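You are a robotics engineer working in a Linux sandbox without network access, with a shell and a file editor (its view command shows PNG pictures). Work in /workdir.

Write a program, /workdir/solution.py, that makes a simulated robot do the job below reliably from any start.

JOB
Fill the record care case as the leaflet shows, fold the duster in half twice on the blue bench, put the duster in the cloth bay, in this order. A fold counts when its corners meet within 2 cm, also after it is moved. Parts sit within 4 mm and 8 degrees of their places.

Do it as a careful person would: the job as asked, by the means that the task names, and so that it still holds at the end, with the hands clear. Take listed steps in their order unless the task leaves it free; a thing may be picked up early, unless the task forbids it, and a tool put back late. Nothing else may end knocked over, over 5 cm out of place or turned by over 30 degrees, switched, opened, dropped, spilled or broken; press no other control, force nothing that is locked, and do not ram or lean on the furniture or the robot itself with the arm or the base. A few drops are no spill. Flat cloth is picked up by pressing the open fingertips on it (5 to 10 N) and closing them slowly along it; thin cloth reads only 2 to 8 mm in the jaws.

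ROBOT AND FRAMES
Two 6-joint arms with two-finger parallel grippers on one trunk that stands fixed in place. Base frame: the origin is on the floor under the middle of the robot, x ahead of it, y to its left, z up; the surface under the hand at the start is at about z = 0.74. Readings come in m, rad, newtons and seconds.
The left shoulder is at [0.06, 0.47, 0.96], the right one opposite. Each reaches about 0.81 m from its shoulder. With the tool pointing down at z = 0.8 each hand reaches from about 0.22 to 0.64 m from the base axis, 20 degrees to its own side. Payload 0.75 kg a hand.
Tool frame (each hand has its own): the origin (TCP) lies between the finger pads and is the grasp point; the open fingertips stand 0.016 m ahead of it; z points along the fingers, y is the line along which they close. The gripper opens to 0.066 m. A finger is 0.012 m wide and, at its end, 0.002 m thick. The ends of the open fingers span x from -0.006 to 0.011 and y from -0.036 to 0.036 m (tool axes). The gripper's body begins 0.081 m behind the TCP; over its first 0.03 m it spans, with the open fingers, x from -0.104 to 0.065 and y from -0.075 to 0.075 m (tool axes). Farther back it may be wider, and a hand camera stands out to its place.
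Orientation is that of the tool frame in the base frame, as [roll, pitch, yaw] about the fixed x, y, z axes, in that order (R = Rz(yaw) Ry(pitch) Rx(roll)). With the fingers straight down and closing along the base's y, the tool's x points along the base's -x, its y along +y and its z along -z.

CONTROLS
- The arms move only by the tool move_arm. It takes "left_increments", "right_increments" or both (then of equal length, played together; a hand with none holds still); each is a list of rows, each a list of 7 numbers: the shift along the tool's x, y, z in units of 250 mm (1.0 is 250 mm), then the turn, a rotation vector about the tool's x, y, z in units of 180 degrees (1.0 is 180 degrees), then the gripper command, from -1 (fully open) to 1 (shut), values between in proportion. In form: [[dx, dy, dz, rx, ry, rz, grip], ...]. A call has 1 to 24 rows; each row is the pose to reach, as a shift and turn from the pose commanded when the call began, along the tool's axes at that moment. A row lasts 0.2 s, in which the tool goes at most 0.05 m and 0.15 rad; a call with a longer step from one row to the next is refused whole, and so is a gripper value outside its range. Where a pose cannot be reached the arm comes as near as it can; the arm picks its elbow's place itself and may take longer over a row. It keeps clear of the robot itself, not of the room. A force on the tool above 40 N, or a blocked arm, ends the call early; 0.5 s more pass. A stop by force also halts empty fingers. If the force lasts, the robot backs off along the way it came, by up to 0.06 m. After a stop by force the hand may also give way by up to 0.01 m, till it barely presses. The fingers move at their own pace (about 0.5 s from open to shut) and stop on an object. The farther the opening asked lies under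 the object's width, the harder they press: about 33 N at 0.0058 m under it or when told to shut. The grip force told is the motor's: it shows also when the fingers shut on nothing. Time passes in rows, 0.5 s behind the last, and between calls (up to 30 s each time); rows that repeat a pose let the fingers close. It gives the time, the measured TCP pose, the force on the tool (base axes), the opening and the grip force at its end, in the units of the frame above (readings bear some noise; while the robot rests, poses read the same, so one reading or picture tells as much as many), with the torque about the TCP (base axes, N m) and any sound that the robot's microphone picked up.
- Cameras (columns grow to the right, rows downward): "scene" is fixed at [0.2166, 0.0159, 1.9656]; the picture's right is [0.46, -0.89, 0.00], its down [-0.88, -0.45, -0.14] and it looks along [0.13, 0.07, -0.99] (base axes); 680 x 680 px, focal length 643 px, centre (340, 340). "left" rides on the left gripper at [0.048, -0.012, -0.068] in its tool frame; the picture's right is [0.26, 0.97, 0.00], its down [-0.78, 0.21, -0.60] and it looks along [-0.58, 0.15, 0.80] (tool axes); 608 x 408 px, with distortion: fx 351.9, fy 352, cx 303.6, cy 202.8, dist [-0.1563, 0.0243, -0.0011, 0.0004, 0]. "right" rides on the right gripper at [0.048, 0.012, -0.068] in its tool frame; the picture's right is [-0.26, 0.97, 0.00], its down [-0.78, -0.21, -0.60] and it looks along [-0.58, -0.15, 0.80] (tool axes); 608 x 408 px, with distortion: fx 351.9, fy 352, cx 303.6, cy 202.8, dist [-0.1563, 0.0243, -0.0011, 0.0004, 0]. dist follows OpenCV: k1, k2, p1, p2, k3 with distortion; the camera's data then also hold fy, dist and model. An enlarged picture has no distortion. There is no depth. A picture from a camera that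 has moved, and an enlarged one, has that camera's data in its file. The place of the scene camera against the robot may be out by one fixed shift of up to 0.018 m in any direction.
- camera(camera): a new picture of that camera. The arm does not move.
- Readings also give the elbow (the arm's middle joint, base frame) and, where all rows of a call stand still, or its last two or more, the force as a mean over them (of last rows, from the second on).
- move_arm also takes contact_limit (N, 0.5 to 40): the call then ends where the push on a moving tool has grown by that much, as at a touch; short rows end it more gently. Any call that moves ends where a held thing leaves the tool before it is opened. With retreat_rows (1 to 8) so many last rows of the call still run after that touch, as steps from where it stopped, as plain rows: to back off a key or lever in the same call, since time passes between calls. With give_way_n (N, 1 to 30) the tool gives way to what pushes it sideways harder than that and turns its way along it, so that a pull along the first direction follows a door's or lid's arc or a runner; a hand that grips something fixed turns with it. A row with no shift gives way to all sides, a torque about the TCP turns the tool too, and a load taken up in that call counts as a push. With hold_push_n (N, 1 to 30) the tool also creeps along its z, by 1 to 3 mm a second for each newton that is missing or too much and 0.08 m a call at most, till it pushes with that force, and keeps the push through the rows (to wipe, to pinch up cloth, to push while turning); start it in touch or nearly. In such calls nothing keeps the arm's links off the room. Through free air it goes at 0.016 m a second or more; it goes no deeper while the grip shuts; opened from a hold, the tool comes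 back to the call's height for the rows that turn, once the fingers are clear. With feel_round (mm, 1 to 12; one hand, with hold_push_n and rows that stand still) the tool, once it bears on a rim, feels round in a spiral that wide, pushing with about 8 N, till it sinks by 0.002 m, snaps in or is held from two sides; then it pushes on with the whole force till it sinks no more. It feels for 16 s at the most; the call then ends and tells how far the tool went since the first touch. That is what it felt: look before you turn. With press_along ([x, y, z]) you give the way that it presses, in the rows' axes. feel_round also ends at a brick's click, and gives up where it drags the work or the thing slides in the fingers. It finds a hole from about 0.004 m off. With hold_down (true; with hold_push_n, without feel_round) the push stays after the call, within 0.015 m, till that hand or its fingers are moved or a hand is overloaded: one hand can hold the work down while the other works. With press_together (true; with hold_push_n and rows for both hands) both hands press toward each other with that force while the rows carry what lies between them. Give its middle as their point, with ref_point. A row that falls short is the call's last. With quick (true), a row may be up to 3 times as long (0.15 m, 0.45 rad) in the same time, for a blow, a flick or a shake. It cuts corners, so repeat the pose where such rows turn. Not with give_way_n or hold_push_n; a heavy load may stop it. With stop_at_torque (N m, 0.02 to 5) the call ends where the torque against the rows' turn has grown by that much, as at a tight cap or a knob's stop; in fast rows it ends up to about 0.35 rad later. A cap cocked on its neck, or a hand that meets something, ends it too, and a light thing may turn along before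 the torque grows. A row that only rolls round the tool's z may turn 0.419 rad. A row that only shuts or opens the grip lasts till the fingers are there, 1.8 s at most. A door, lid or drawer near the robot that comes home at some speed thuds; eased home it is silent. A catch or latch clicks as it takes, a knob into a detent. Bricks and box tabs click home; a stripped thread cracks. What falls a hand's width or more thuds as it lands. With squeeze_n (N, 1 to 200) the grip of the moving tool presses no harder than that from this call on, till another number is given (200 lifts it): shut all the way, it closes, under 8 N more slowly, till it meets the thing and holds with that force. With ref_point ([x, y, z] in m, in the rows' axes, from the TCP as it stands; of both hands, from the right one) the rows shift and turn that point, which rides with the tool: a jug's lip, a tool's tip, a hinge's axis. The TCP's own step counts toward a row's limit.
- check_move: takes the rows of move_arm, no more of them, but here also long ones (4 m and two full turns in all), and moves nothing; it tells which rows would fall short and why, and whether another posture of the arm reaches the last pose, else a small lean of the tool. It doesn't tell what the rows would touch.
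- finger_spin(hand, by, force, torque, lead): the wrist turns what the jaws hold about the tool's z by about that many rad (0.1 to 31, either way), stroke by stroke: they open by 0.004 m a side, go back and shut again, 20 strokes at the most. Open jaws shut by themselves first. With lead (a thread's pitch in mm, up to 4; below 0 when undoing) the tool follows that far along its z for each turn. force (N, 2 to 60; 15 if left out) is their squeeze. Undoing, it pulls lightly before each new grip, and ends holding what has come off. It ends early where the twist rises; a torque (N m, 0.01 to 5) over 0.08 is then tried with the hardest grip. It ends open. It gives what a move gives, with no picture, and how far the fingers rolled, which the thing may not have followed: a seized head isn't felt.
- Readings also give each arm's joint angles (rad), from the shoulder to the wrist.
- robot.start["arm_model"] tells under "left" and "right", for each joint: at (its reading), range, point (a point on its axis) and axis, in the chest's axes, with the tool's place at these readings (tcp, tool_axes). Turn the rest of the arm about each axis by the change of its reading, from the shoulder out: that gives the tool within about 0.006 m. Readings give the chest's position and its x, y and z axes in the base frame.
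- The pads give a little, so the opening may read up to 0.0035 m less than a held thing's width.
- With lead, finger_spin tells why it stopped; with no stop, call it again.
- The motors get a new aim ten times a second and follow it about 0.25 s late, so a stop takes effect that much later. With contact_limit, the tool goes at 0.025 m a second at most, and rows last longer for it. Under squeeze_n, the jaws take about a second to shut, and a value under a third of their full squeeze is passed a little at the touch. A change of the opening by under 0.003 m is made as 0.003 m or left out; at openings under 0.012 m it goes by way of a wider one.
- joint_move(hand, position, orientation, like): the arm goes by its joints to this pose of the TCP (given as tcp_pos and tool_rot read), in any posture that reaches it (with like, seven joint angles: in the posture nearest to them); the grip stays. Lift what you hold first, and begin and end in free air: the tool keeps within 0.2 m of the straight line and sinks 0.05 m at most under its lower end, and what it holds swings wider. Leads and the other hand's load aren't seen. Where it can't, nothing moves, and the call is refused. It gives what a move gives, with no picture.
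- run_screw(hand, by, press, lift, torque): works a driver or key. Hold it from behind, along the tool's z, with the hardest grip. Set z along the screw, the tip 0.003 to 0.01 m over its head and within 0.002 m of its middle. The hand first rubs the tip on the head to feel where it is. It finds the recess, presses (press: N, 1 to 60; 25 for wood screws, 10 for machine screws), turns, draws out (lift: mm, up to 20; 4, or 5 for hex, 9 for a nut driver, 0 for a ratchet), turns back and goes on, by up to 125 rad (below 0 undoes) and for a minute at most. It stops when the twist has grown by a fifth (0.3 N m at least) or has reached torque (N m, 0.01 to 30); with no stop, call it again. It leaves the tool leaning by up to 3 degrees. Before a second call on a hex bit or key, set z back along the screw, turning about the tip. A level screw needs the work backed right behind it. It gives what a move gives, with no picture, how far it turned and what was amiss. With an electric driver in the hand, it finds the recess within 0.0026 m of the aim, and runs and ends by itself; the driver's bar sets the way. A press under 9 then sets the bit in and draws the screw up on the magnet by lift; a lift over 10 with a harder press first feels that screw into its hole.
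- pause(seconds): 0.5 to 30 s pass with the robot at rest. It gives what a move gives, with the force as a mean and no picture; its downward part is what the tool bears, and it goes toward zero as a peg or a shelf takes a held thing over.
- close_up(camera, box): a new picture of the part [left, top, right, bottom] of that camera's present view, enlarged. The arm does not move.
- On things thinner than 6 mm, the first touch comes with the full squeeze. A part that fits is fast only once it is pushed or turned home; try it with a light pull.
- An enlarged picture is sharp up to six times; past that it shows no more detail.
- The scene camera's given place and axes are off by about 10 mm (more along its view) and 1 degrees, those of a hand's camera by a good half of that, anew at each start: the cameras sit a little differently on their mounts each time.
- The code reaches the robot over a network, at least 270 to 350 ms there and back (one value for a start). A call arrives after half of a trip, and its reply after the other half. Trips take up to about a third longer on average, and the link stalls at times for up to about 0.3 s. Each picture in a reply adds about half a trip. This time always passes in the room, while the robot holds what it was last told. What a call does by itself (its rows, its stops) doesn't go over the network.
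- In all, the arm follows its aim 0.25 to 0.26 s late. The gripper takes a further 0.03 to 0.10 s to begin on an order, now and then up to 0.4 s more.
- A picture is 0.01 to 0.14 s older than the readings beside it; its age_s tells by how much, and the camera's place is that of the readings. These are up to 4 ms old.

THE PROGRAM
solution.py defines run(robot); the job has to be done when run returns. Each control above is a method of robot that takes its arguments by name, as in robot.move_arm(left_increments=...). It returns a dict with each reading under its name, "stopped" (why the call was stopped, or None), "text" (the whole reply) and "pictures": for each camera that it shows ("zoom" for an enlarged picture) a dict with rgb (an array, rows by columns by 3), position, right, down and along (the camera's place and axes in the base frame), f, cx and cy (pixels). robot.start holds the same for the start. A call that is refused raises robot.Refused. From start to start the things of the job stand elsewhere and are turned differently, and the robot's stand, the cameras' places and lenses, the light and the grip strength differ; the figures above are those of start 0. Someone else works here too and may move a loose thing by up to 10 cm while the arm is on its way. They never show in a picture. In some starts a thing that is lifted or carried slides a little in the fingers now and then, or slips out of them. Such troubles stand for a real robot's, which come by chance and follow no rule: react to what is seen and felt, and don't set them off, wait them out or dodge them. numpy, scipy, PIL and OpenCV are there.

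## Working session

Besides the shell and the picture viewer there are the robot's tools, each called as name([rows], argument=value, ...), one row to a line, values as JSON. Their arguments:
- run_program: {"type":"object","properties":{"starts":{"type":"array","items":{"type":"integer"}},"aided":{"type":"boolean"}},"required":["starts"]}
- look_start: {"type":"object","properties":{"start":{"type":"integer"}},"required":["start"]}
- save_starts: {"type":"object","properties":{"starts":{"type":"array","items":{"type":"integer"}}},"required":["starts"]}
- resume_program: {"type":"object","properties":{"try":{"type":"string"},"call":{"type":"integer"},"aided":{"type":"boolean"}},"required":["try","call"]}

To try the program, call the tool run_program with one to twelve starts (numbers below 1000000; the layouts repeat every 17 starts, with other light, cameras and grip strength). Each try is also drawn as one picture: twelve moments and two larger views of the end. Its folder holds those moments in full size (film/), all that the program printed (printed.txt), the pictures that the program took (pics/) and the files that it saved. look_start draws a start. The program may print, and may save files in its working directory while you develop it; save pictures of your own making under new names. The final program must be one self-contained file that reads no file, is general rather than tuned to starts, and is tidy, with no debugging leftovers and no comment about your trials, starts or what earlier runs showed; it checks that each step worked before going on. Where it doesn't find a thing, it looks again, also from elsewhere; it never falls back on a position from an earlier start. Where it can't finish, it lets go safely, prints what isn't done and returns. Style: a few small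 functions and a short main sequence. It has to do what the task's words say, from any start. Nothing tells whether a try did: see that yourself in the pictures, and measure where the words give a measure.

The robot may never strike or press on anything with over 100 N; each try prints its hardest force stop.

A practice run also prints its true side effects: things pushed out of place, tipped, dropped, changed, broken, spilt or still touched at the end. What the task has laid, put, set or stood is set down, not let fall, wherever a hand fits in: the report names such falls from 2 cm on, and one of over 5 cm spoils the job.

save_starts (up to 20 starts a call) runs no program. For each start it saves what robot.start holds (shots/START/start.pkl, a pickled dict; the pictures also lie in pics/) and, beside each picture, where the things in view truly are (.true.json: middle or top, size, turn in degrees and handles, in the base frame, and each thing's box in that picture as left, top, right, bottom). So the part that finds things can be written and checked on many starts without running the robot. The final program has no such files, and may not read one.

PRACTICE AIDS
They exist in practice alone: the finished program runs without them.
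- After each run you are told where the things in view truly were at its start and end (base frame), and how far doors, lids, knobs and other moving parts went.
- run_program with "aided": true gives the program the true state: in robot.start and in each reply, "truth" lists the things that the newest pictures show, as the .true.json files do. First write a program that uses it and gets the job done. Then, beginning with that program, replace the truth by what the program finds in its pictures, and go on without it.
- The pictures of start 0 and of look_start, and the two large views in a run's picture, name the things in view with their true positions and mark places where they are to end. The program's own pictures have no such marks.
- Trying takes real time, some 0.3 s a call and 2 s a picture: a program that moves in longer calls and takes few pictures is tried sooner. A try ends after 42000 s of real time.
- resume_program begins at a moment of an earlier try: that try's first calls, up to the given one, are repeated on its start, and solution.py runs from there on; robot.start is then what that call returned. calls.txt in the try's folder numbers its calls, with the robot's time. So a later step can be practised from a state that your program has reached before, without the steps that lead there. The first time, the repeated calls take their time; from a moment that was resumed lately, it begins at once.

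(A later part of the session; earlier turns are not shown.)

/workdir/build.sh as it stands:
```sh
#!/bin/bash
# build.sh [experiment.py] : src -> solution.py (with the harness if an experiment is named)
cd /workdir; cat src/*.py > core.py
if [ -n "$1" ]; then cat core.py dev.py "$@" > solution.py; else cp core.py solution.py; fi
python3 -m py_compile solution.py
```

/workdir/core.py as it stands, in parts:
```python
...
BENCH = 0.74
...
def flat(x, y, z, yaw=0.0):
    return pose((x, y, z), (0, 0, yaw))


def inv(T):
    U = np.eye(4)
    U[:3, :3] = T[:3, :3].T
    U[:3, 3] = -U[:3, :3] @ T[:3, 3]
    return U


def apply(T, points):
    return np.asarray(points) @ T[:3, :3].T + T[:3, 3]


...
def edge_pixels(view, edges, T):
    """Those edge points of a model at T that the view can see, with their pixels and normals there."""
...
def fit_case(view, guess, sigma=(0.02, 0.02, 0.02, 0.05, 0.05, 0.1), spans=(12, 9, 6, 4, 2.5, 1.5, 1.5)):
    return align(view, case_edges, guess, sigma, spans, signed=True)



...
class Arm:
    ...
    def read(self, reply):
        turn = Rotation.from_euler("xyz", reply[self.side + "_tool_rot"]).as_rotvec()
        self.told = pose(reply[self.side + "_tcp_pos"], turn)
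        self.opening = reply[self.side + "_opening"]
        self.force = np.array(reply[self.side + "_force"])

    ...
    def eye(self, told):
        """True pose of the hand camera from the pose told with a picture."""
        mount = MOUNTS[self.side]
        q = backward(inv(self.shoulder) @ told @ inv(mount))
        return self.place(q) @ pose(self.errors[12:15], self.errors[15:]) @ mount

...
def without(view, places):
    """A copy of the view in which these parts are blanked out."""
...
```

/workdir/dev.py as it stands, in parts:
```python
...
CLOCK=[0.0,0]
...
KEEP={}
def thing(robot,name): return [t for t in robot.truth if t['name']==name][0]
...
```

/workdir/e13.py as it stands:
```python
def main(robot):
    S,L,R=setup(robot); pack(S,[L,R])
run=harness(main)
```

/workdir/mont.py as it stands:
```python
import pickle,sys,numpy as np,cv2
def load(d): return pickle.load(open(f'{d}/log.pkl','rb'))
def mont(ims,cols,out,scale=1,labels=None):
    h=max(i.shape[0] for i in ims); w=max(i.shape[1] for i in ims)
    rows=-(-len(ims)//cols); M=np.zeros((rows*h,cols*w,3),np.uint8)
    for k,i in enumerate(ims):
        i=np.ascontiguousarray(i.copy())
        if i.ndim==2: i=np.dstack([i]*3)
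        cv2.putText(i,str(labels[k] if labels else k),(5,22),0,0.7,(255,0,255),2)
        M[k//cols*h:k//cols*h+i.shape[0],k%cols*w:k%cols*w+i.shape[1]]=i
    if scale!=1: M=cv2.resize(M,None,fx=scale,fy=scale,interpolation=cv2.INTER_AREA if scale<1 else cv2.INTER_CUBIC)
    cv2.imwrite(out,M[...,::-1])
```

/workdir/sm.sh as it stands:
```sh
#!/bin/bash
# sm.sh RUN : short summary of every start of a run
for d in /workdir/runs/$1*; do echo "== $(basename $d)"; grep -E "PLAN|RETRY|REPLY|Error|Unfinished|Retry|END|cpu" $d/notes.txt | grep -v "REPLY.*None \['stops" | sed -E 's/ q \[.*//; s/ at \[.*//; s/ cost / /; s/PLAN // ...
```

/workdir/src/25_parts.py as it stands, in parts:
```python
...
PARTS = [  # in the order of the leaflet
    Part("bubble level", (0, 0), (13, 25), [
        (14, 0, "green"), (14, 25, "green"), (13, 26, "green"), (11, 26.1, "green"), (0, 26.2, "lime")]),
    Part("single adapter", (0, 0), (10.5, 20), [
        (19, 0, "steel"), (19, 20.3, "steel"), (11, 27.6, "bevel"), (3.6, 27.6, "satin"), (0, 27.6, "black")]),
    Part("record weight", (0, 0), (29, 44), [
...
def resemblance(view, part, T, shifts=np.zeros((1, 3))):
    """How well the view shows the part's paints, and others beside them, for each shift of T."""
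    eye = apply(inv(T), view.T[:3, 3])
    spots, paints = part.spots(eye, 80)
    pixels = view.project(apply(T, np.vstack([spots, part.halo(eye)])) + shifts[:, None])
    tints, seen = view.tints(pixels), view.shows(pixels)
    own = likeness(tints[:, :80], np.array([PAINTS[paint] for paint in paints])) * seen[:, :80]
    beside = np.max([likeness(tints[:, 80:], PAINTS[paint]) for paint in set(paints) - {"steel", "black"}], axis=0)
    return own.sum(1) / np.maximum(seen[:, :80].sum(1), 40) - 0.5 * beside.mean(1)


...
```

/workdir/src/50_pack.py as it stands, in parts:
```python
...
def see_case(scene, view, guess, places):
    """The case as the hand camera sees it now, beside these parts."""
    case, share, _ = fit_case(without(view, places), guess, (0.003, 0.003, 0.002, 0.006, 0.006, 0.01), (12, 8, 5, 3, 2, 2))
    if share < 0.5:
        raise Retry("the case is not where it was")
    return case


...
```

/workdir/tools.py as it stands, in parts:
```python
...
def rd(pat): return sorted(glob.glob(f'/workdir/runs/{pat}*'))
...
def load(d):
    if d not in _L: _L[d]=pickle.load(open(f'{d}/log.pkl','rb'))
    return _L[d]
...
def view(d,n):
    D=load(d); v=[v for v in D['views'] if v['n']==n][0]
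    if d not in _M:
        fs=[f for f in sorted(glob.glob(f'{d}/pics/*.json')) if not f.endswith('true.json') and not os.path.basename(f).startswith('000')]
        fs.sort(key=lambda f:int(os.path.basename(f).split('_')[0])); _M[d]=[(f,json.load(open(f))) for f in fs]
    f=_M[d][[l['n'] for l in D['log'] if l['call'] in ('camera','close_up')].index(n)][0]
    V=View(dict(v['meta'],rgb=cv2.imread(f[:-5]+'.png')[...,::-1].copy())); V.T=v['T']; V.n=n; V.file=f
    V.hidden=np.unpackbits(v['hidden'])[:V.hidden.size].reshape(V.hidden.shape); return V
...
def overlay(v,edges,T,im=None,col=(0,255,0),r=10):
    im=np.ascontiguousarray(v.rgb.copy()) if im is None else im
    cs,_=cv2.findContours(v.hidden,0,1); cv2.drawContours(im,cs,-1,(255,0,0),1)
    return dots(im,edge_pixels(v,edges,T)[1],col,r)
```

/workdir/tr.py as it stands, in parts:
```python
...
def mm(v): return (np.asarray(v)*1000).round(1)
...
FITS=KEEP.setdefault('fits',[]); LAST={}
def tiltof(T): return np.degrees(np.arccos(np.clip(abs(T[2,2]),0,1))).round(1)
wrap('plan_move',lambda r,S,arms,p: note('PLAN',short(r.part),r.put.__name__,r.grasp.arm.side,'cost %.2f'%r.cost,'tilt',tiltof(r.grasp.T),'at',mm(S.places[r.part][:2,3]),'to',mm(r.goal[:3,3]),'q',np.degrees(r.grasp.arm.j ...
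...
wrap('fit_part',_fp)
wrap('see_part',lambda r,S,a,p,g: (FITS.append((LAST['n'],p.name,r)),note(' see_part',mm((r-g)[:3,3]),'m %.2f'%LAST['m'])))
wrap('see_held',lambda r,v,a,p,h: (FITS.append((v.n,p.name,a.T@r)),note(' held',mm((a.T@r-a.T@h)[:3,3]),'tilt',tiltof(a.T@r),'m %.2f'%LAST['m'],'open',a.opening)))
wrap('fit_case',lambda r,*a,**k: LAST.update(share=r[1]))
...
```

```bash
cd /workdir && ./sm.sh $(ls -d runs/* | tail -1 | cut -c6-8)
```

```text
== 031_start2
[45 113] bl insert R 0.63 t24.1;[47 121] RETRY bl Retry('the bubble level is not where it was') open 0.046 take;[54 135] bl insert R 0.41 t10.3;[85 197] sa insert R 0.17 t3.4;[115 256] wb set_down R 0.83 t24.1;[132 295] rw drag R -0.03 t44.7;[149 335] rw drag R -0.09 t34.4;[164 377] rw insert R 1.13 t6.9;[195 445] ssp insert R 0.40 t0.0;[255 558] rb set_down L 1.85 t34.4;[275 603] rb insert R 0.42 t0.0;[300 656] sfb insert R 0.91 t27.5;[342 741] sb insert R 0.18 t0.0;[369 796] wb insert R 0.03 t0.0;[399 856] cpu 32.38156355;
== 031_start25
[5 4] bl insert R 0.18 t0.0;[28 56] sa insert R 0.20 t6.9;[55 110] rw drag R -0.07 t20.6;[69 151] rw insert R 0.56 t6.9;[98 212] ssp insert R 0.84 t0.0;[129 275] rb set_down L 2.00 t34.4;[147 319] rb insert R 0.44 t0.0;[159 347] RETRY rb Retry('the case is not where it was') open 0.031 insert;[169 372] rb insert R 0.44 t0.0;[180 398] RETRY rb Retry('the case is not where it was') open 0.031 insert;[190 423] rb insert R 0.44 t0.0;[200 447] RETRY rb Retry('the case is not where it was') open 0.031 insert;[210 472] rb insert R 0.44 t0.0;[223 501] RETRY rb Retry('the case is not where it was') open 0.031 insert;[233 526] rb insert R 0.44 t0.0;[242 548] RETRY rb Retry('the case is not where it was') open 0.031 insert;[252 573] rb insert R 0.44 t0.0;[261 596] RETRY rb Retry('the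 case is not where it was') open 0.031 insert;[271 621] rb insert R 0.44 t0.0;[281 646] RETRY rb Retry('the case is not where it was') open 0.031 insert;[291 671] rb insert R 0.44 t0.0;[300 694] RETRY rb Retry('the case is not where it was') open 0.031 insert;[310 718] rb insert R 0.44 t0.0;[321 744] RETRY rb Retry('the case is not where it was') open 0.031 insert;[331 769] rb insert R 0.44 t0.0;[343 797] RETRY rb Retry('the case is not where it was') open 0.031 insert;[353 822] rb insert R 0.44 t0.0;[364 848] RETRY rb Retry('the case is not where it was') open 0.031 insert;[374 872] rb insert R 0.44 t0.0;[383 895] RETRY rb Retry('the case is not where it was') open 0.031 insert;[393 920] rb insert R 0.44 t0.0;[405 948] RETRY rb Retry('the case is not where it was') open 0.031 insert;[415 973] rb insert R 0.44 t0.0;[425 997] RETRY rb Retry('the case is not where it was') open 0.031 insert;[435 1022] rb insert R 0.44 t0.0;[444 1045] RETRY rb Retry('the case is not where it was') open 0.031 insert;[454 1070] rb insert R 0.44 t0.0;[465 1097] RETRY rb Retry('the case is not where it was') open 0.031 insert;[475 1122] rb insert R 0.44 t0.0;[486 1148] RETRY rb Retry('the case is not where it was') open 0.031 insert;[496 1172] rb insert R 0.44 t0.0;[508 1200] RETRY rb Retry('the case is not where it was') open 0.031 insert;[518 1225] rb insert R 0.44 t0.0;[527 1248] RETRY rb Retry('the case is not where it was') open 0.031 insert;[537 1272] rb insert R 0.44 t0.0;[548 1298] RETRY rb Retry('the case is not where it was') open 0.031 insert;[558 1323] rb insert R 0.44 t0.0;[568 1348] RETRY rb Retry('the case is not where it was') open 0.031 insert;[578 1373] rb insert R 0.44 t0.0;[588 1397] RETRY rb Retry('the case is not where it was') open 0.031 insert;[598 1422] rb insert R 0.44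 t0.0;[608 1447] RETRY rb Retry('the case is not where it was') open 0.031 insert;[618 1471] rb insert R 0.44 t0.0;[627 1494] RETRY rb Retry('the case is not where it was') open 0.031 insert;[637 1519] rb insert R 0.44 t0.0;[648 1544] RETRY rb Retry('the case is not where it was') open 0.031 insert;[658 1570] rb insert R 0.44 t0.0;[667 1592] RETRY rb Retry('the case is not where it was') open 0.031 insert;[677 1617] rb insert R 0.44 t0.0;[688 1643] RETRY rb Retry('the case is not where it was') open 0.031 insert;[698 1667] rb insert R 0.44 t0.0;[707 1690] RETRY rb Retry('the case is not where it was') open 0.031 insert;[717 1715] rb insert R 0.44 t0.0;[727 1740] RETRY rb Retry('the case is not where it was') open 0.031 insert;[737 1765] rb insert R 0.44 t0.0;[747 1789] RETRY rb Retry('the case is not where it was') open 0.031 insert;[757 1814] rb insert R 0.44 t0.0;[767 1838] RETRY rb Retry('the case is not where it was') open 0.031 insert;[777 1863] rb insert R 0.44 t0.0;[786 1886] RETRY rb Retry('the case is not where it was') open 0.031 insert;[796 1910] rb insert R 0.44 t0.0;[807 1936] RETRY rb Retry('the case is not where it was') open 0.031 insert;[817 1961] rb insert R 0.44 t0.0;[826 1983] RETRY rb Retry('the case is not where it was') open 0.031 insert;    raise Unfinished("the %s is not in its pocket" % waiting[0].name);<run_path>.Unfinished: the record brush is not in its pocket;[835 2009] cpu 56.801552711999996;
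== 031_start7
[5 6] bl insert R 0.20 t0.0;[32 61] sa insert R 0.24 t0.0;[57 110] rw drag R -0.05 t24.1;[72 147] rb set_down R 0.79 t0.0;[89 189] rw drag R -0.01 t6.9;[104 225] rw insert R 1.00 t6.9;[127 278] ssp insert R 1.02 t24.1;[153 331] rb insert R 0.51 t0.0;[161 351] RETRY rb Retry('the case is not where it was') open 0.0308 insert;[170 374] rb insert R 0.51 t0.0;[178 394] RETRY rb Retry('the case is not where it was') open 0.0308 insert;[187 417] rb insert R 0.52 t0.0;[202 448] RETRY rb Retry('the case is not where it was') open 0.0308 insert;[211 472] rb insert R 0.52 t0.0;[227 505] RETRY rb Retry('the case is not where it was') open 0.0308 insert;[236 529] rb insert R 0.52 t0.0;[248 556] RETRY rb Retry('the case is not where it was') open 0.0308 insert;[257 578] rb insert R 0.53 t0.0;[270 606] RETRY rb Retry('the case is not where it was') open 0.0308 insert;[279 629] rb insert R 0.53 t0.0;[295 662] RETRY rb Retry('the case is not where it was') open 0.0308 insert;[304 686] rb insert R 0.53 t0.0;[322 722] RETRY rb Retry('the case is not where it was') open 0.0308 insert;[331 745] rb insert R 0.54 t0.0;[346 776] RETRY rb Retry('the case is not where it was') open 0.0308 insert;[355 800] rb insert R 0.54 t0.0;[371 832] RETRY rb Retry('the case is not where it was') open 0.0308 insert;[380 855] rb insert R 0.54 t0.0;[388 876] RETRY rb Retry('the case is not where it was') open 0.0308 insert;[397 899] rb insert R 0.54 t0.0;[413 931] RETRY rb Retry('the case is not where it was') open 0.0308 insert;[422 954] rb insert R 0.54 t0.0;[430 975] RETRY rb Retry('the case is not where it was') open 0.0308 insert;[439 998] rb insert R 0.54 t0.0;[448 1020] RETRY rb Retry('the case is not where it was') open 0.0308 insert;[457 1043] rb insert R 0.54 t0.0;[471 1073] RETRY rb Retry('the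 case is not where it was') open 0.0308 insert;[480 1096] rb insert R 0.54 t0.0;[488 1117] RETRY rb Retry('the case is not where it was') open 0.0308 insert;[497 1140] rb insert R 0.54 t0.0;[506 1162] RETRY rb Retry('the case is not where it was') open 0.0308 insert;[515 1185] rb insert R 0.54 t0.0;[532 1219] RETRY rb Retry('the case is not where it was') open 0.0308 insert;[541 1243] rb insert R 0.55 t0.0;[551 1266] RETRY rb Retry('the case is not where it was') open 0.0308 insert;[560 1288] rb insert R 0.54 t0.0;[576 1320] RETRY rb Retry('the case is not where it was') open 0.0308 insert;[585 1344] rb insert R 0.65 t0.0;[596 1368] RETRY rb Retry('the case is not where it was') open 0.0308 insert;[605 1391] rb insert R 0.71 t0.0;[616 1416] RETRY rb Retry('the case is not where it was') open 0.0308 insert;[625 1440] rb insert R 0.73 t0.0;[639 1468] RETRY rb Retry('the case is not where it was') open 0.0308 insert;[648 1492] rb insert R 0.76 t0.0;[659 1517] RETRY rb Retry('the case is not where it was') open 0.0308 insert;[668 1540] rb insert R 0.83 t0.0;[683 1571] RETRY rb Retry('the case is not where it was') open 0.0308 insert;[692 1594] rb insert R 0.84 t0.0;[702 1618] RETRY rb Retry('the case is not where it was') open 0.0308 insert;[711 1641] rb insert R 0.84 t0.0;[721 1665] RETRY rb Retry('the case is not where it was') open 0.0308 insert;[730 1688] rb insert R 0.84 t0.0;[746 1720] RETRY rb Retry('the case is not where it was') open 0.0308 insert;[755 1744] rb insert R 0.84 t0.0;[765 1768] RETRY rb Retry('the case is not where it was') open 0.0308 insert;[774 1791] rb insert R 0.97 t3.4;[783 1812] RETRY rb Retry('the case is not where it was') open 0.0308 insert;[791 1832] rb insert R 0.98 t0.0;[808 1867] RETRY rb Retry('the case is not where it was') open 0.0308 insert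;[817 1890] rb insert R 0.98 t0.0;[832 1921] RETRY rb Retry('the case is not where it was') open 0.0308 insert;[841 1945] rb insert R 0.98 t0.0;[852 1970] RETRY rb Retry('the case is not where it was') open 0.0308 insert;    raise Unfinished("the %s is not in its pocket" % waiting[0].name);<run_path>.Unfinished: the record brush is not in its pocket;[860 1993] cpu 60.89009608;
== 031_start9
[5 4] bl insert R 0.18 t0.0;[28 58] sa insert R 0.31 t10.3;[52 110] rw drag R -0.11 t48.1;[70 158] rb set_down L 1.18 t27.5;[87 200] rb set_down R 0.38 t0.0;[103 239] sb set_down R 0.24 t6.9;[118 275] rw drag R -0.02 t6.9;[136 317] rw insert R 0.91 t6.9;[160 370] ssp insert R 0.69 t13.8;[194 439] rb insert R 0.41 t0.0;[221 496] sfb set_down R 1.34 t41.3;[239 540] sfb insert R 0.04 t0.0;[266 595] sb insert R 0.14 t0.0;[293 653] wb insert R 0.59 t24.1;[321 712] cpu 27.498044608;
```

```bash
cd /workdir && cat > sm.sh <<'E'
#!/bin/bash
# sm.sh RUN : short summary of every start of a run
for d in /workdir/runs/$1*; do echo "== $(basename $d)"; grep -E "PLAN|RETRY|REPLY|Error|\.Unfinished|\.Retry|END|cpu" $d/notes.txt | grep -v "REPLY.*None \['stops" | sed -E 's/ q \[.*//; s/ at \[.*//; s/ cost / /; s/PLAN //; s/ tilt / t/; s/right/R/; s/left/L/; s/^\[([0-9]+) [0-9]+\]/\1/; s/Retry\(//; s/ insert / /' | cut -c1-110 | awk '{k=$2 $3 $4; if (k !~ /RETRY/) k=$2 $3; c[k]++; if (c[k]<=3) printf "%s; ", $0}' ; echo; done
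E
sed -i 's/for paint in set(paints) - {"steel", "black"}\], axis=0)/for paint in set(part.paints) - {"steel", "black"}], axis=0)/' src/25_parts.py; grep -A28 "PLAN rb insert" runs/031_start9/notes.txt | cut -c1-150;  grep -m1 -A14 "PLAN rb insert" runs/031_start25/notes.txt | cut -c1-150
cat > ov.py <<'E'
# ov.py RUN n,n,n [cols] : views with the fits made in them
from tools import *
import sys
P={p.name:p for p in PARTS}; ims=[]; lab=[]
for arg in sys.argv[1:]:
    pat,ns=arg.split(':'); d=rd(pat)[0]; D=load(d)
    for n in eval(ns+','):
        n=min(v['n'] for v in D['views'] if v['n']>=n); V=view(d,n); im=overlay(V,lambda e:(np.zeros((1,3)),np.ones((1,3))),np.eye(4))
        for m,name,T in D['keep'].get('fits',[]):
            if m==n: im=overlay(V,case_edges if name=='case' else P[name].edges,T,im,(0,255,0) if name!='case' else (255,0,255),r=14)
        ims.append(im[::-1,::-1] if im.shape[0]==408 else cv2.resize(im,(408,408),interpolation=cv2.INTER_AREA)); lab.append(n)
mont(ims,3 if len(ims)>4 else 2,'v/a.png',labels=lab,scale=0.8 if len(ims)>4 else 1)
E
python3 ov.py 031_start25:155,158 031_start7:155,160 031_start9:201,207
```

```text
[194 439] PLAN rb insert right cost 0.41 tilt 0.0 at [ 391.4 -413.4] to [ 322.9 -200.8  746. ] q [ 41.  25. 115.   1.  41. -49.]
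[196 445]  see_part [ 0.9 -0.  -0.1] m 1.61
[197 447]   move [-0.6 -0.2 -1.5] z 56.1 F [-1.  -0.8 -3.6]
[198 449]   move [0.1 0.2 0.1] z 29.1 F [ 5.3  1.6 -1.4]
[199 451]   jaws 0 30.8
[202 459]  held [-0.6 -0.5  1. ] tilt 0.9 m 1.19 open 0.0308
[202 459]  case [0.1 0.5 0.3] tilt 0.0 share 1.00
[203 462]   move [-0.1 -1.5  0.9] z 53.3 F [ 0.2 -0.5 -0.8]
[204 464]   move [-0.4  0.1 -0.9] z 51.5 F [-1.7 -0.8 -3.2]
[205 465]   move [0.2 0.1 1.3] z 53.7 F [ 0.9 -0.3 -0.5]
[206 467]   move [-0.2  0.4 -0.1] z 52.3 F [-0.1  0.9 -2.5]
[207 469]   move [ 1.   1.4 -0. ] z 52.4 F [ 2.8  2.7 -2. ]
[208 469]  held [-0.1 -0.4  0.7] tilt 0.8 m 1.29 open 0.0308
[208 469]  case [-0.2  0.4 -0. ] tilt 0.1 share 0.94
[209 471]   move [0.3 0.5 0.5] z 49.2 F [ 4.   2.3 -2. ]
[210 473]   move [-0.6 -0.8 -1.7] z 47.0 F [ 0.1 -0.7 -3. ]
[211 474]   move [ 0.8  0.2 -0.4] z 48.3 F [ 2.9  2.6 -3.3]
[212 476]   move [-0.5  0.1  1.1] z 49.8 F [ 0.4 -0.3 -0.8]
[213 478]   move [-0.8  0.1  0.7] z 49.4 F [ 0.3  0.7 -1.4]
[214 480]   move [0.3 0.1 2. ] z 42.7 F [-4.1 -3.1  0.8]
[215 483]   move [0.9 1.1 5.7] z 41.0 F [-6.4 -4.1 11. ]
[217 486]   jaws 38.0 37.8
[218 489]   move [1.2 0.3 0.1] z 76.1 F [ 1.6  2.5 -0.3]
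[221 496] SURVEY [('bl', [-0.4, 0.6]), ('sa', [0.4, -1.1]), ('rw', [0.3, 0.8]), ('ssp', [-0.6, -1.0]), ('rb', [1.1, -0.7])] case [ 387.8 -129.5] 1.0
[221 496] PLAN sfb set_down right cost 1.34 tilt 41.3 at [ 681.9 -178.5] to [ 584.  -341.5  740. ] q [  -4.   54.   69.   48.   66. -111.]
[223 503]  see_part [0.4 1.2 0.2] m 1.63
[224 505]   move [-1.9  0.2  0.4] z 93.5 F [-4.3 -0.8 -1.4]
[225 507]   move [ 0.8  0.5 -1.1] z 92.1 F [ 9.5  2.3 -1.1]
[226 510]   move [-0.7 -1.4  0.4] z 37.7 F [-11.4  -3.9  -0.4]
[147 319] PLAN rb insert right cost 0.44 tilt 0.0 at [406.  -52.5] to [ 342.8 -209.3  746. ] q [ 41.  25. 116.   2.  40. -49.]
[150 328]  see_part [-0.1  0.1  0.2] m 0.97
[151 330]   move [-0.3 -1.5  0.1] z 63.7 F [-7.  -7.7 -2.8]
[152 332]   move [-0.3  0.4 -0.4] z 63.2 F [5.7 7.2 0.3]
[153 334]   move [-1.  -1.2 -0.9] z 34.1 F [-0.2  0.7 -1.7]
[154 336]   move [1.7 1.2 1. ] z 36.0 F [ 3.1  4.2 -0.5]
[155 338]   move [0.8 0.6 0.7] z 35.7 F [-1.7 -1.4 -1.4]
[156 340]   jaws 0 31.0
[159 347]  held [-0.9 -1.1  1.7] tilt 0.9 m 1.22 open 0.031
[159 347] RETRY rb Retry('the case is not where it was') open 0.031 insert
[162 357]   move [-0.4 -1.2 -0.1] z 35.5 F [-4.1 -5.5 -2.4]
[164 361]   jaws 38.0 38.0
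[165 363]   move [-0.4 -0.9  0. ] z 70.7 F [-6.8 -6.5 -1. ]
[169 372] SURVEY [('bl', [0.3, -0.7]), ('sa', [-1.2, -0.6]), ('rw', [-0.4, 0.4]), ('ssp', [-0.7, -0.0]), ('rb', [155.5, -66.9])] case [ 407.4 -138. ] 
[169 372] PLAN rb insert right cost 0.44 tilt 0.0 at [406.6 -52.5] to [ 342.8 -209.3  746. ] q [ 41.  25. 116.   2.  40. -49.]
```

View /workdir/v/a.png

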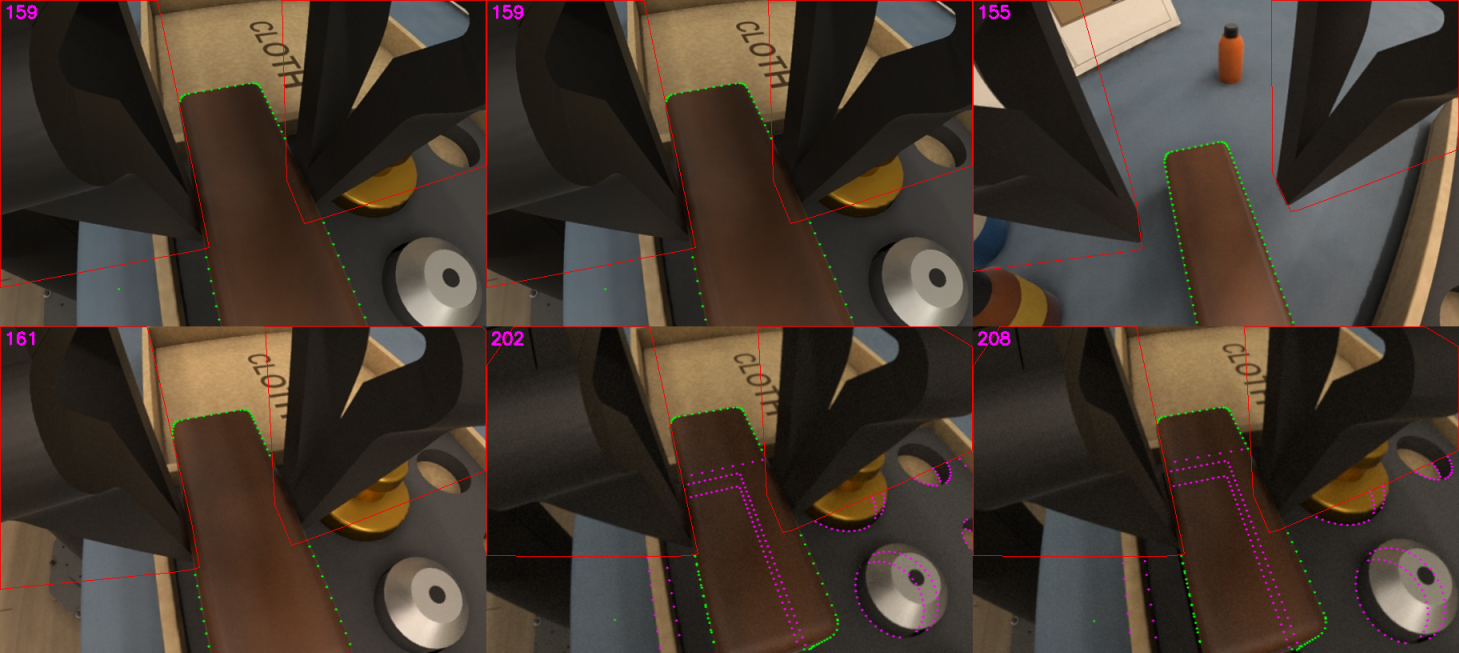

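```bash
cd /workdir && python3 - <<'E'
import json,glob
t=json.load(open(glob.glob('shots/0/pics/*scene.true.json')[0]))['things']
for x in t[:8:3]: print(x)
def sub(f,a,b,cnt=1):
    s=open(f).read(); assert a in s,(f,a); open(f,'w').write(s.replace(a,b,cnt))
f='src/50_pack.py'
sub(f,'''    """The case as the hand camera sees it now, beside these parts."""
    case, share, _ = fit_case(without(view, places), guess,''','''    """The case as the hand camera sees it now, if enough of it shows beside these parts."""
    view = without(view, places)
    if len(edge_pixels(view, case_edges, guess)[0]) < 60:
        return guess
    case, share, _ = fit_case(view, guess,''')
s=open('tr.py').read()
s=s.replace("def tiltof(T)","""def terr(a,p,T):
    if not a.robot.last.get('truth'): return ''
    t=[t for t in a.robot.last['truth'] if t['name']==p.name]
    if not t: return 'nt'
    if 'W' not in LAST: LAST['W']=KEEP['case']@inv(flat(0.4,-0.355 if thing(a.robot,'blue bench')['top'][1]<0 else -0.155,BENCH))
    c=apply(LAST['W'],t[0]['centre']); e=apply(T,p.middle)-c; y=yaw_tool(a); KEEP.setdefault('truth',[]).append((CLOCK[1],p.name,c,t[0],a.T)); return 'TRUE-ERR',mm(apply(flat(0,0,0,-y),e)).tolist()
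def yaw_tool(a): u=np.cross(a.T[:3,1],(0,0,1)); return np.arctan2(u[1],u[0])
def tiltof(T)""")
s=s.replace("""'m %.2f'%LAST['m'])))""","""'m %.2f'%LAST['m'],*terr(a,p,r))))""").replace("'open',a.opening)))","'open',a.opening,*terr(a,p,a.T@r),'prior',*terr(a,p,a.T@h)[1:])))")
open('tr.py','w').write(s)
E
./build.sh tr.py e13.py
```

```text
{'name': 'wash bottle', 'centre': [0.678, -0.133, 0.788], 'size': [0.034, 0.034, 0.096], 'yaw': -106.0, 'tilt': 0, 'foot_top_z': [0.74, 0.836], 'box': [518, 230, 546, 258]}
{'name': 'record weight', 'centre': [0.553, -0.098, 0.762], 'size': [0.05, 0.05, 0.044], 'yaw': -86.0, 'tilt': 0, 'foot_top_z': [0.74, 0.784], 'box': [469, 283, 497, 310]}
{'name': 'record brush', 'centre': [0.554, 0.023, 0.755], 'size': [0.092, 0.032, 0.03], 'yaw': -112.0, 'tilt': 0, 'foot_top_z': [0.74, 0.77], 'box': [405, 243, 449, 291]}
```

run_program(starts=[7,25,0,1], aided=true)

```text
start 7: the program ran to its end; ended at 550 s after 255 calls; force stops 0; side effects: none; picture: runs/032_start7/film.png
truly, at the start (base frame, m): wash bottle middle [0.683, -0.301, 0.788], turned -70.0 degrees; stylus fluid bottle middle [0.623, -0.301, 0.771], turned -59.0 degrees; stylus brush middle [0.65, -0.492, 0.761], turned -99.0 degrees; record weight middle [0.635, -0.212, 0.762], turned -78.0 degrees; single adapter middle [0.541, -0.311, 0.754], turned -95.0 degrees; bubble level middle [0.613, -0.451, 0.753], turned -89.0 degrees; record brush middle [0.543, -0.22, 0.755], turned -88.0 degrees; spare stylus pod middle [0.684, -0.413, 0.756], turned -61.0 degrees; duster middle [0.47, 0.071, 0.742], its own corners [[0.301, 0.19, 0.741], [0.341, -0.085, 0.741], [0.637, -0.054, 0.741], [0.594, 0.238, 0.741]], 98% lying open; blue bench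 top [0.625, -0.1, 0.74], turned -90.0 degrees; cloth bay top [0.4, -0.271, 0.746], turned -90.0 degrees; record care case middle [0.4, -0.355, 0.755], turned -90.0 degrees
truly, at the end (base frame, m): wash bottle middle [0.466, -0.402, 0.794], turned -130.0 degrees; stylus fluid bottle middle [0.467, -0.457, 0.777], turned -89.0 degrees; stylus brush middle [0.466, -0.508, 0.767], turned 171.0 degrees; record weight middle [0.4, -0.404, 0.768], turned -63.0 degrees; single adapter middle [0.4, -0.463, 0.76], turned -155.0 degrees; bubble level middle [0.4, -0.514, 0.759], turned -149.0 degrees; record brush middle [0.334, -0.424, 0.761], turned -90.0 degrees; spare stylus pod middle [0.335, -0.51, 0.762], turned 0.0 degrees; duster middle [0.47, 0.071, 0.742], its own corners [[0.301, 0.19, 0.741], [0.341, -0.085, 0.741], [0.637, -0.054, 0.741], [0.594, 0.238, 0.741]], 98% lying open; blue bench top [0.625, -0.1, 0.74], turned -90.0 degrees; cloth bay top [0.4, -0.271, 0.746], turned -90.0 degrees

start 25: the program ran to its end; ended at 470 s after 214 calls; force stops 0; side effects: none; picture: runs/032_start25/film.png
truly, at the start (base frame, m): wash bottle middle [0.616, -0.142, 0.788], turned -70.0 degrees; stylus fluid bottle middle [0.6, -0.244, 0.771], turned -57.0 degrees; stylus brush middle [0.507, -0.371, 0.761], turned -93.0 degrees; record weight middle [0.55, -0.088, 0.762], turned -85.0 degrees; single adapter middle [0.551, -0.167, 0.754], turned -82.0 degrees; bubble level middle [0.548, -0.248, 0.753], turned -85.0 degrees; record brush middle [0.567, 0.009, 0.755], turned -91.0 degrees; spare stylus pod middle [0.62, -0.322, 0.756], turned -108.0 degrees; duster middle [0.47, 0.271, 0.742], its own corners [[0.301, 0.39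, 0.741], [0.341, 0.115, 0.741], [0.637, 0.146, 0.741], [0.594, 0.438, 0.741]], 98% lying open; blue bench top [0.625, 0.1, 0.74], turned -90.0 degrees; cloth bay top [0.4, -0.071, 0.746], turned -90.0 degrees; record care case middle [0.4, -0.155, 0.755], turned -90.0 degrees
truly, at the end (base frame, m): wash bottle middle [0.616, -0.142, 0.788], turned -70.0 degrees; stylus fluid bottle middle [0.467, -0.256, 0.777], turned -57.0 degrees; stylus brush middle [0.469, -0.298, 0.77], turned 48.0 degrees; record weight middle [0.4, -0.204, 0.768], turned -39.0 degrees; single adapter middle [0.4, -0.265, 0.76], turned -36.0 degrees; bubble level middle [0.4, -0.314, 0.759], turned 6.0 degrees; record brush middle [0.334, -0.225, 0.761], turned 91.0 degrees; spare stylus pod middle [0.334, -0.309, 0.762], turned 90.0 degrees; duster middle [0.47, 0.271, 0.742], its own corners [[0.301, 0.39, 0.741], [0.341, 0.115, 0.741], [0.637, 0.146, 0.741], [0.594, 0.438, 0.741]], 98% lying open; blue bench top [0.625, 0.1, 0.74], turned -90.0 degrees; cloth bay top [0.4, -0.071, 0.746], turned -90.0 degrees
Traceback (most recent call last):
  File "solution.py", line 1200, in run
    try: main(spy)
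         ~~~~^^^^^
  File "solution.py", line 1277, in main
    S,L,R=setup(robot); pack(S,[L,R])
                        ~~~~^^^^^^^^^
  File "solution.py", line 1160, in pack
    survey(scene, arms)
    ~~~~~~^^^^^^^^^^^^^
  File "solution.py", line 1247, in g
    r=f(*a,**k)
  File "solution.py", line 1039, in survey
    raise Unfinished("the %s was not found" % missing[0].name)
<run_path>.Unfinished: the stylus brush was not found

start 0: the program ran to its end; ended at 2201 s after 810 calls; force stops 0; side effects: none; picture: runs/032_start0/film.png
truly, at the start (base frame, m): wash bottle middle [0.678, -0.133, 0.788], turned -106.0 degrees; stylus fluid bottle middle [0.601, -0.178, 0.771], turned -86.0 degrees; stylus brush middle [0.559, -0.227, 0.761], turned -109.0 degrees; record weight middle [0.553, -0.098, 0.762], turned -86.0 degrees; single adapter middle [0.544, -0.159, 0.754], turned -90.0 degrees; bubble level middle [0.65, -0.189, 0.753], turned -57.0 degrees; record brush middle [0.554, 0.023, 0.755], turned -112.0 degrees; spare stylus pod middle [0.63, -0.328, 0.756], turned -48.0 degrees; duster middle [0.47, 0.271, 0.742], its own corners [[0.301, 0.39, 0.741], [0.341, 0.115, 0.741], [0.637, 0.146, 0.741], [0.594, 0.438, 0.741]], 98% lying open; blue bench top [0.625, 0.1, 0.74], turned -90.0 degrees; cloth bay top [0.4, -0.071, 0.746], turned -90.0 degrees; record care case middle [0.4, -0.155, 0.755], turned -90.0 degrees
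truly, at the end (base frame, m): wash bottle middle [0.495, -0.414, 0.788], turned 159.0 degrees; stylus fluid bottle middle [0.465, -0.257, 0.777], turned -117.0 degrees; stylus brush middle [0.464, -0.298, 0.767], turned -3.0 degrees; record weight middle [0.399, -0.204, 0.768], turned -70.0 degrees; single adapter middle [0.401, -0.264, 0.76], turned -61.0 degrees; bubble level middle [0.399, -0.314, 0.759], turned -150.0 degrees; record brush middle [0.334, -0.223, 0.767], turned 90.0 degrees; spare stylus pod middle [0.334, -0.308, 0.762], turned 180.0 degrees; duster middle [0.47, 0.271, 0.742], its own corners [[0.301, 0.39, 0.741], [0.341, 0.115, 0.741], [0.637, 0.146, 0.741], [0.594, 0.438, 0.741]], 98% lying open; blue bench top [0.625, 0.1, 0.74], turned -90.0 degrees; cloth bay top [0.4, -0.071, 0.746], turned -90.0 degrees
Traceback (most recent call last):
  File "solution.py", line 1200, in run
    try: main(spy)
         ~~~~^^^^^
  File "solution.py", line 1277, in main
    S,L,R=setup(robot); pack(S,[L,R])
                        ~~~~^^^^^^^^^
  File "solution.py", line 1171, in pack
    raise Unfinished("the %s is not in its pocket" % waiting[0].name)
<run_path>.Unfinished: the stylus brush is not in its pocket

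start 1: the program ran to its end; ended at 646 s after 296 calls; force stops 0; side effects: none; picture: runs/032_start1/film.png
truly, at the start (base frame, m): wash bottle middle [0.651, -0.145, 0.788], turned -109.0 degrees; stylus fluid bottle middle [0.596, -0.24, 0.771], turned -86.0 degrees; stylus brush middle [0.539, -0.373, 0.761], turned -102.0 degrees; record weight middle [0.619, -0.073, 0.762], turned -94.0 degrees; single adapter middle [0.542, -0.129, 0.754], turned -108.0 degrees; bubble level middle [0.643, -0.209, 0.753], turned -93.0 degrees; record brush middle [0.581, 0.018, 0.755], turned -45.0 degrees; spare stylus pod middle [0.547, -0.258, 0.756], turned -78.0 degrees; duster middle [0.47, 0.271, 0.742], its own corners [[0.301, 0.39, 0.741], [0.341, 0.115, 0.741], [0.637, 0.146, 0.741], [0.594, 0.438, 0.741]], 98% lying open; blue bench top [0.625, 0.1, 0.74], turned -90.0 degrees; cloth bay top [0.4, -0.071, 0.746], turned -90.0 degrees
truly, at the end (base frame, m): wash bottle middle [0.466, -0.201, 0.794], turned -136.0 degrees; stylus fluid bottle middle [0.468, -0.256, 0.777], turned -102.0 degrees; stylus brush middle [0.467, -0.309, 0.767], turned 18.0 degrees; record weight middle [0.401, -0.203, 0.768], turned -62.0 degrees; single adapter middle [0.402, -0.264, 0.76], turned -48.0 degrees; bubble level middle [0.401, -0.312, 0.759], turned 150.0 degrees; record brush middle [0.335, -0.225, 0.761], turned -90.0 degrees; spare stylus pod middle [0.335, -0.309, 0.762], turned 1.0 degrees; duster middle [0.47, 0.271, 0.742], its own corners [[0.301, 0.39, 0.741], [0.341, 0.115, 0.741], [0.637, 0.146, 0.741], [0.594, 0.438, 0.741]], 98% lying open; blue bench top [0.625, 0.1, 0.74], turned -90.0 degrees; cloth bay top [0.401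, -0.07, 0.746], turned -90.0 degrees
```

```bash
cd /workdir && N=$(ls -d runs/* | tail -1 | cut -c6-8); ./sm.sh $N; grep -hE "PLAN|see_part|held" runs/${N}_start{7,0}/notes.txt | sed -E 's/ cost.*//; s/^\[([0-9]+) [0-9]+\]/\1/; s/(see_part|held) \[[^]]*\]/\1/; s/open [0-9.]+ //; s/TRUE-ERR//' | cut -c1-110
```

```text
== 032_start0
43 bl R 1.10 t27.5; 80 sa R 0.45 t3.4; 109 rw drag R -0.05 t17.2; 124 rw R 0.95 t6.9; 154 ssp R 0.60 t10.3; 182 rb set_down L 2.09 t30.9; 185 RETRY rb 'the record brush is not where it was') open 0.066 take; 192 rb R 1.96 t27.5; 229 sfb R 0.37 t13.8; 264 sb R 0.16 t0.0; 298 wb set_down R 1.25 t37.8; 319 wb set_down R 0.10 t0.0; 334 wb set_down R 0.07 t0.0; <run_path>.Unfinished: the stylus brush is not in its pocket; 810 cpu 572.035052624; 
== 032_start1
43 bl R 0.70 t27.5; 72 sa R 0.35 t10.3; 97 rw drag R -0.10 t37.8; 111 rw R 1.11 t6.9; 137 ssp R 0.36 t0.0; 164 rb set_down L 1.41 t34.4; 184 rb R 0.43 t0.0; 214 sfb R 0.21 t10.3; 242 sb R 0.15 t0.0; 268 wb R 1.04 t27.5; 296 cpu 28.754776702; 
== 032_start25
5 bl R 0.18 t0.0; 29 sa R 0.20 t6.9; 49 rw drag R -0.07 t20.6; 63 rw R 0.55 t6.9; 91 ssp R 0.84 t0.0; 123 rb set_down L 2.00 t34.4; 143 rb R 0.44 t0.0; 169 sfb R 0.31 t13.8; 192 sb R 0.20 t0.0; <run_path>.Unfinished: the stylus brush was not found; 214 cpu 20.309856209; 
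== 032_start7
5 bl R 0.20 t0.0; 29 sa R 0.25 t0.0; 55 rw drag R -0.05 t24.1; 69 rb set_down R 0.78 t0.0; 88 rw drag R -0.01 t6.9; 101 rw R 1.02 t6.9; 127 ssp R 1.02 t24.1; 154 rb R 0.51 t0.0; 177 sfb R 0.24 t10.3; 203 sb R 0.36 t10.3; 228 wb R 0.61 t24.1; 255 cpu 32.264211395000004; 
5 PLAN bl insert right
7  see_part m 1.61  [1.0, 0.0, 0.6]
12  held tilt 0.8 m 1.30  [0.3, -0.4, 0.1] prior [-0.2, -0.3, -0.3]
17  held tilt 0.2 m 1.25  [0.3, -0.7, 0.2] prior [0.4, -0.7, 0.2]
29 PLAN sa insert right
31  see_part m 1.76  [0.3, -0.6, 1.0]
39  held tilt 0.6 m 1.12  [0.0, -0.3, 0.9] prior [-0.7, -0.9, -0.5]
43  held tilt 0.3 m 1.21  [-0.2, 0.8, 0.7] prior [-0.2, 0.8, 0.6]
55 PLAN rw drag right
58  see_part m 1.57  [1.0, 0.2, -0.1]
69 PLAN rb set_down right
72  see_part m 1.74  [0.7, -0.8, 0.0]
80  held tilt 0.1 m 1.61  [0.2, -0.4, 0.2] prior [0.6, 0.4, -0.9]
88 PLAN rw drag right
90  see_part m 1.26  [1.1, 0.3, -0.7]
101 PLAN rw insert right
103  see_part m 1.34  [0.9, 0.1, -0.6]
110  held tilt 0.5 m 1.11  [0.7, -0.1, -0.2] prior [1.1, 0.2, -0.7]
116  held tilt 0.4 m 1.03  [0.2, -0.3, 0.0] prior [0.2, -0.3, 0.0]
127 PLAN ssp insert right
129  see_part m 1.64  [0.5, 0.3, 0.5]
136  held tilt 2.4 m 1.15  [0.8, -0.6, 0.5] prior [-0.2, -0.7, -0.9]
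141  held tilt 0.5 m 1.19  [0.5, -0.6, 0.4] prior [0.3, -0.6, 0.6]
154 PLAN rb insert right
156  see_part m 1.70  [0.9, 0.4, -0.4]
162  held tilt 0.4 m 1.26  [0.5, 0.0, 0.2] prior [1.2, -0.3, -1.3]
168  held tilt 0.7 m 1.22  [0.2, -0.3, 1.1] prior [0.4, -0.3, 0.5]
177 PLAN sfb insert right
179  see_part m 1.41  [1.1, 0.1, -0.2]
185  held tilt 1.2 m 1.21  [0.4, 0.4, -0.0] prior [0.6, 1.5, -1.1]
191  held tilt 0.2 m 1.22  [0.7, -0.1, 0.1] prior [0.7, -0.2, 0.1]
203 PLAN sb insert right
205  see_part m 1.57  [0.7, -0.1, -0.2]
214  held tilt 0.2 m 1.46  [1.1, 0.3, 0.2] prior [0.8, 1.4, -0.4]
220  held tilt 0.1 m 1.33  [0.8, -0.5, 0.2] prior [0.7, -0.5, 0.3]
228 PLAN wb insert right
230  see_part m 1.43  [1.1, -0.6, 0.7]
237  held tilt 0.7 m 0.67  [-0.4, 2.0, -0.9] prior [-0.4, 2.0, -0.9]
243  held tilt 0.1 m 0.67  [-0.2, 2.0, -0.8] prior [-0.2, 2.0, -0.8]
43 PLAN bl insert right
46  see_part m 1.01  [1.3, 0.0, 1.0]
55  held tilt 0.9 m 1.37  [1.3, 0.6, 0.7] prior [-0.3, 0.2, -0.3]
61  held tilt 0.4 m 1.23  [1.7, 0.5, -0.3] prior [1.6, 0.6, -0.3]
67  held tilt 0.2 m 1.27  [1.6, 0.2, -0.1] prior [1.6, 0.2, -0.1]
80 PLAN sa insert right
83  see_part m 1.65  [0.2, -0.1, 1.1]
92  held tilt 0.4 m 1.15  [0.9, 0.1, 1.2] prior [0.5, 0.0, -0.1]
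98  held tilt 0.2 m 1.19  [0.5, -0.5, 0.3] prior [0.5, -0.5, 0.2]
109 PLAN rw drag right
112  see_part m 1.55  [1.8, -0.0, -0.1]
124 PLAN rw insert right
127  see_part m 1.23  [0.8, -0.1, -0.0]
136  held tilt 0.9 m 1.02  [0.1, 0.8, 0.6] prior [-0.0, 0.4, -3.4]
141  held tilt 0.5 m 1.08  [0.6, -0.3, 0.6] prior [0.6, -0.2, 0.7]
154 PLAN ssp insert right
156  see_part m 1.67  [0.8, -0.4, 1.1]
163  held tilt 3.9 m 1.11  [1.1, 0.4, -0.3] prior [0.2, 0.3, 2.0]
169  held tilt 0.2 m 1.18  [1.3, 0.6, 0.1] prior [1.2, 0.6, 0.1]
182 PLAN rb set_down left
192 PLAN rb insert right
195  see_part m 1.81  [1.5, 0.0, 0.1]
205  held tilt 0.9 m 0.98  [2.2, 0.3, 1.0] prior [0.8, 0.2, -0.4]
209  held tilt 7.6 m 0.96  [2.8, -1.0, 1.4] prior [2.9, -0.1, 0.8]
216  held tilt 7.9 m 0.96  [1.2, 0.5, 1.2] prior [2.3, -0.6, 0.7]
229 PLAN sfb insert right
232  see_part m 1.50  [1.1, -0.6, 0.2]
238  held tilt 0.3 m 1.18  [1.0, -0.0, 0.8] prior [0.6, 0.4, -0.2]
244  held tilt 0.3 m 1.18  [0.4, -0.4, 0.5] prior [0.4, -0.4, 0.5]
251  held tilt 0.3 m 1.20  [0.5, -0.2, 1.3] prior [0.5, -0.1, 1.3]
264 PLAN sb insert right
266  see_part m 1.54  [0.8, -0.5, 0.1]
274  held tilt 0.8 m 1.47  [0.1, -0.8, -0.0] prior [-0.1, -0.6, -0.5]
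278  held tilt 0.3 m 1.31  [0.4, -0.0, 0.4] prior [0.7, -0.2, -0.2]
286  held tilt 7.4 m 1.16  [3.5, -2.5, -6.7] prior [-0.2, -0.1, 0.4]
298 PLAN wb set_down right
301  see_part m 1.35  [1.8, 0.3, 1.2]
310  held tilt 0.6 m 0.73  [-0.3, 0.3, -0.9] prior [-0.3, 0.3, -0.9]
319 PLAN wb set_down right
321  see_part m 1.63  [1.1, -0.0, 0.4]
326  held tilt 0.2 m 1.41  [1.0, -0.3, 0.6] prior [0.1, -0.0, -0.0]
334 PLAN wb set_down right
336  see_part m 1.64  [0.7, -0.3, 0.3]
342  held tilt 0.4 m 1.40  [1.0, -0.1, 0.3] prior [0.0, -0.5, -0.5]
350 PLAN wb set_down right
352  see_part m 1.67  [0.3, 0.4, 0.3]
361  held tilt 0.4 m 1.35  [1.0, -0.3, -0.2] prior [0.2, 0.1, -0.7]
368 PLAN wb set_down right
370  see_part m 1.64  [0.9, 0.1, 0.1]
377  held tilt 0.1 m 1.38  [1.3, -0.9, 0.4] prior [0.3, -0.4, 0.1]
385 PLAN wb set_down right
387  see_part m 1.67  [1.1, 0.0, 0.3]
392  held tilt 0.5 m 1.37  [1.1, -0.5, 0.4] prior [-0.7, 0.1, 0.0]
400 PLAN wb set_down right
402  see_part m 1.63  [0.6, -0.4, 0.2]
410  held tilt 0.1 m 1.36  [1.7, -0.9, 0.1] prior [0.6, -0.8, -0.2]
418 PLAN wb set_down right
420  see_part m 1.66  [0.7, -0.2, 0.3]
426  held tilt 0.1 m 1.36  [1.3, -1.2, 0.4] prior [0.5, -0.5, -0.2]
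434 PLAN wb set_down right
436  see_part m 1.64  [0.2, -0.3, 0.1]
442  held tilt 0.1 m 1.38  [0.8, -0.8, 0.4] prior [-0.3, 0.1, -0.1]
450 PLAN wb set_down right
452  see_part m 1.65  [1.0, -0.3, 0.4]
457  held tilt 0.3 m 1.36  [1.6, -0.9, -0.1] prior [0.8, 0.5, 0.8]
464 PLAN wb set_down right
466  see_part m 1.64  [0.4, -0.8, 0.1]
475  held tilt 0.4 m 1.43  [1.6, -1.2, 0.2] prior [0.7, -0.7, -0.2]
483 PLAN wb set_down right
485  see_part m 1.67  [1.1, -0.1, 0.5]
491  held tilt 0.2 m 1.34  [0.8, -0.7, -0.2] prior [-0.5, -0.5, -0.7]
498 PLAN wb set_down right
500  see_part m 1.65  [0.7, -0.3, 0.2]
507  held tilt 0.0 m 1.41  [1.2, -0.7, -0.1] prior [0.2, 0.0, -0.4]
514 PLAN wb set_down right
516  see_part m 1.65  [0.4, -0.5, 0.2]
525  held tilt 0.1 m 1.39  [1.0, -0.3, 0.5] prior [0.4, -0.1, 0.1]
532 PLAN wb set_down right
534  see_part m 1.63  [1.0, 0.2, 0.1]
543  held tilt 0.1 m 1.37  [1.3, -0.9, 0.7] prior [0.3, -1.1, 0.5]
551 PLAN wb set_down right
553  see_part m 1.64  [1.0, -0.4, 0.4]
560  held tilt 0.2 m 1.36  [1.3, -1.0, 0.3] prior [0.2, 0.0, -0.4]
568 PLAN wb set_down right
570  see_part m 1.65  [0.1, -0.1, 0.1]
576  held tilt 0.2 m 1.41  [0.6, -0.5, 0.3] prior [-0.7, -0.7, -0.1]
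584 PLAN wb set_down right
586  see_part m 1.67  [1.0, -0.8, 0.2]
591  held tilt 0.2 m 1.40  [1.2, -0.9, 0.4] prior [1.0, -0.4, -0.3]
599 PLAN wb set_down right
601  see_part m 1.61  [0.5, 0.1, 0.2]
607  held tilt 2.3 m 1.53  [1.2, -0.6, -0.5] prior [0.3, -0.8, 16.9]
614 PLAN wb set_down right
616  see_part m 1.60  [0.6, 0.4, 0.4]
622  held tilt 0.4 m 1.39  [1.2, -0.9, 0.1] prior [-2.1, -0.4, 15.4]
629 PLAN wb set_down right
631  see_part m 1.66  [0.8, -0.2, 0.0]
640  held tilt 0.2 m 1.36  [1.5, -0.1, 0.1] prior [0.7, 0.0, -0.2]
648 PLAN wb set_down right
650  see_part m 1.66  [0.7, -0.5, 0.1]
656  held tilt 0.7 m 1.42  [1.3, -0.9, -0.4] prior [-0.5, -0.5, 3.8]
664 PLAN wb set_down right
666  see_part m 1.58  [0.5, -0.8, -0.1]
672  held tilt 0.1 m 1.39  [1.5, 0.1, 0.3] prior [0.5, 1.2, -0.1]
680 PLAN wb set_down right
682  see_part m 1.64  [1.0, -0.4, 0.1]
688  held tilt 0.1 m 1.38  [0.9, -0.9, 0.4] prior [-0.2, -0.5, -0.3]
696 PLAN wb set_down right
698  see_part m 1.65  [0.3, -0.7, 0.3]
705  held tilt 0.1 m 1.37  [0.8, -0.3, 0.4] prior [-0.7, 0.3, 0.1]
712 PLAN wb set_down right
714  see_part m 1.67  [0.3, -0.7, 0.4]
721  held tilt 0.2 m 1.37  [0.8, -1.0, 0.7] prior [0.1, -0.7, 0.4]
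729 PLAN wb set_down right
731  see_part m 1.66  [0.7, -0.0, 0.3]
737  held tilt 0.4 m 1.43  [1.8, -0.3, 0.6] prior [0.7, 0.4, 0.4]
744 PLAN wb set_down right
746  see_part m 1.66  [0.5, -0.3, 0.2]
751  held tilt 0.4 m 1.38  [1.6, -1.0, 0.6] prior [0.9, -0.5, -0.1]
758 PLAN wb set_down right
760  see_part m 1.58  [0.3, -0.7, 0.0]
769  held tilt 0.1 m 1.38  [1.2, -0.7, 0.6] prior [0.1, 0.0, 0.2]
777 PLAN wb set_down right
779  see_part m 1.66  [0.4, -0.0, 0.0]
786  held tilt 0.2 m 1.40  [0.6, -0.8, -0.2] prior [-0.1, 0.1, -0.8]
794 PLAN wb set_down right
796  see_part m 1.63  [0.3, -0.3, 0.2]
804  held tilt 0.3 m 1.44  [0.9, -0.1, 0.1] prior [0.1, 0.0, -0.2]
```

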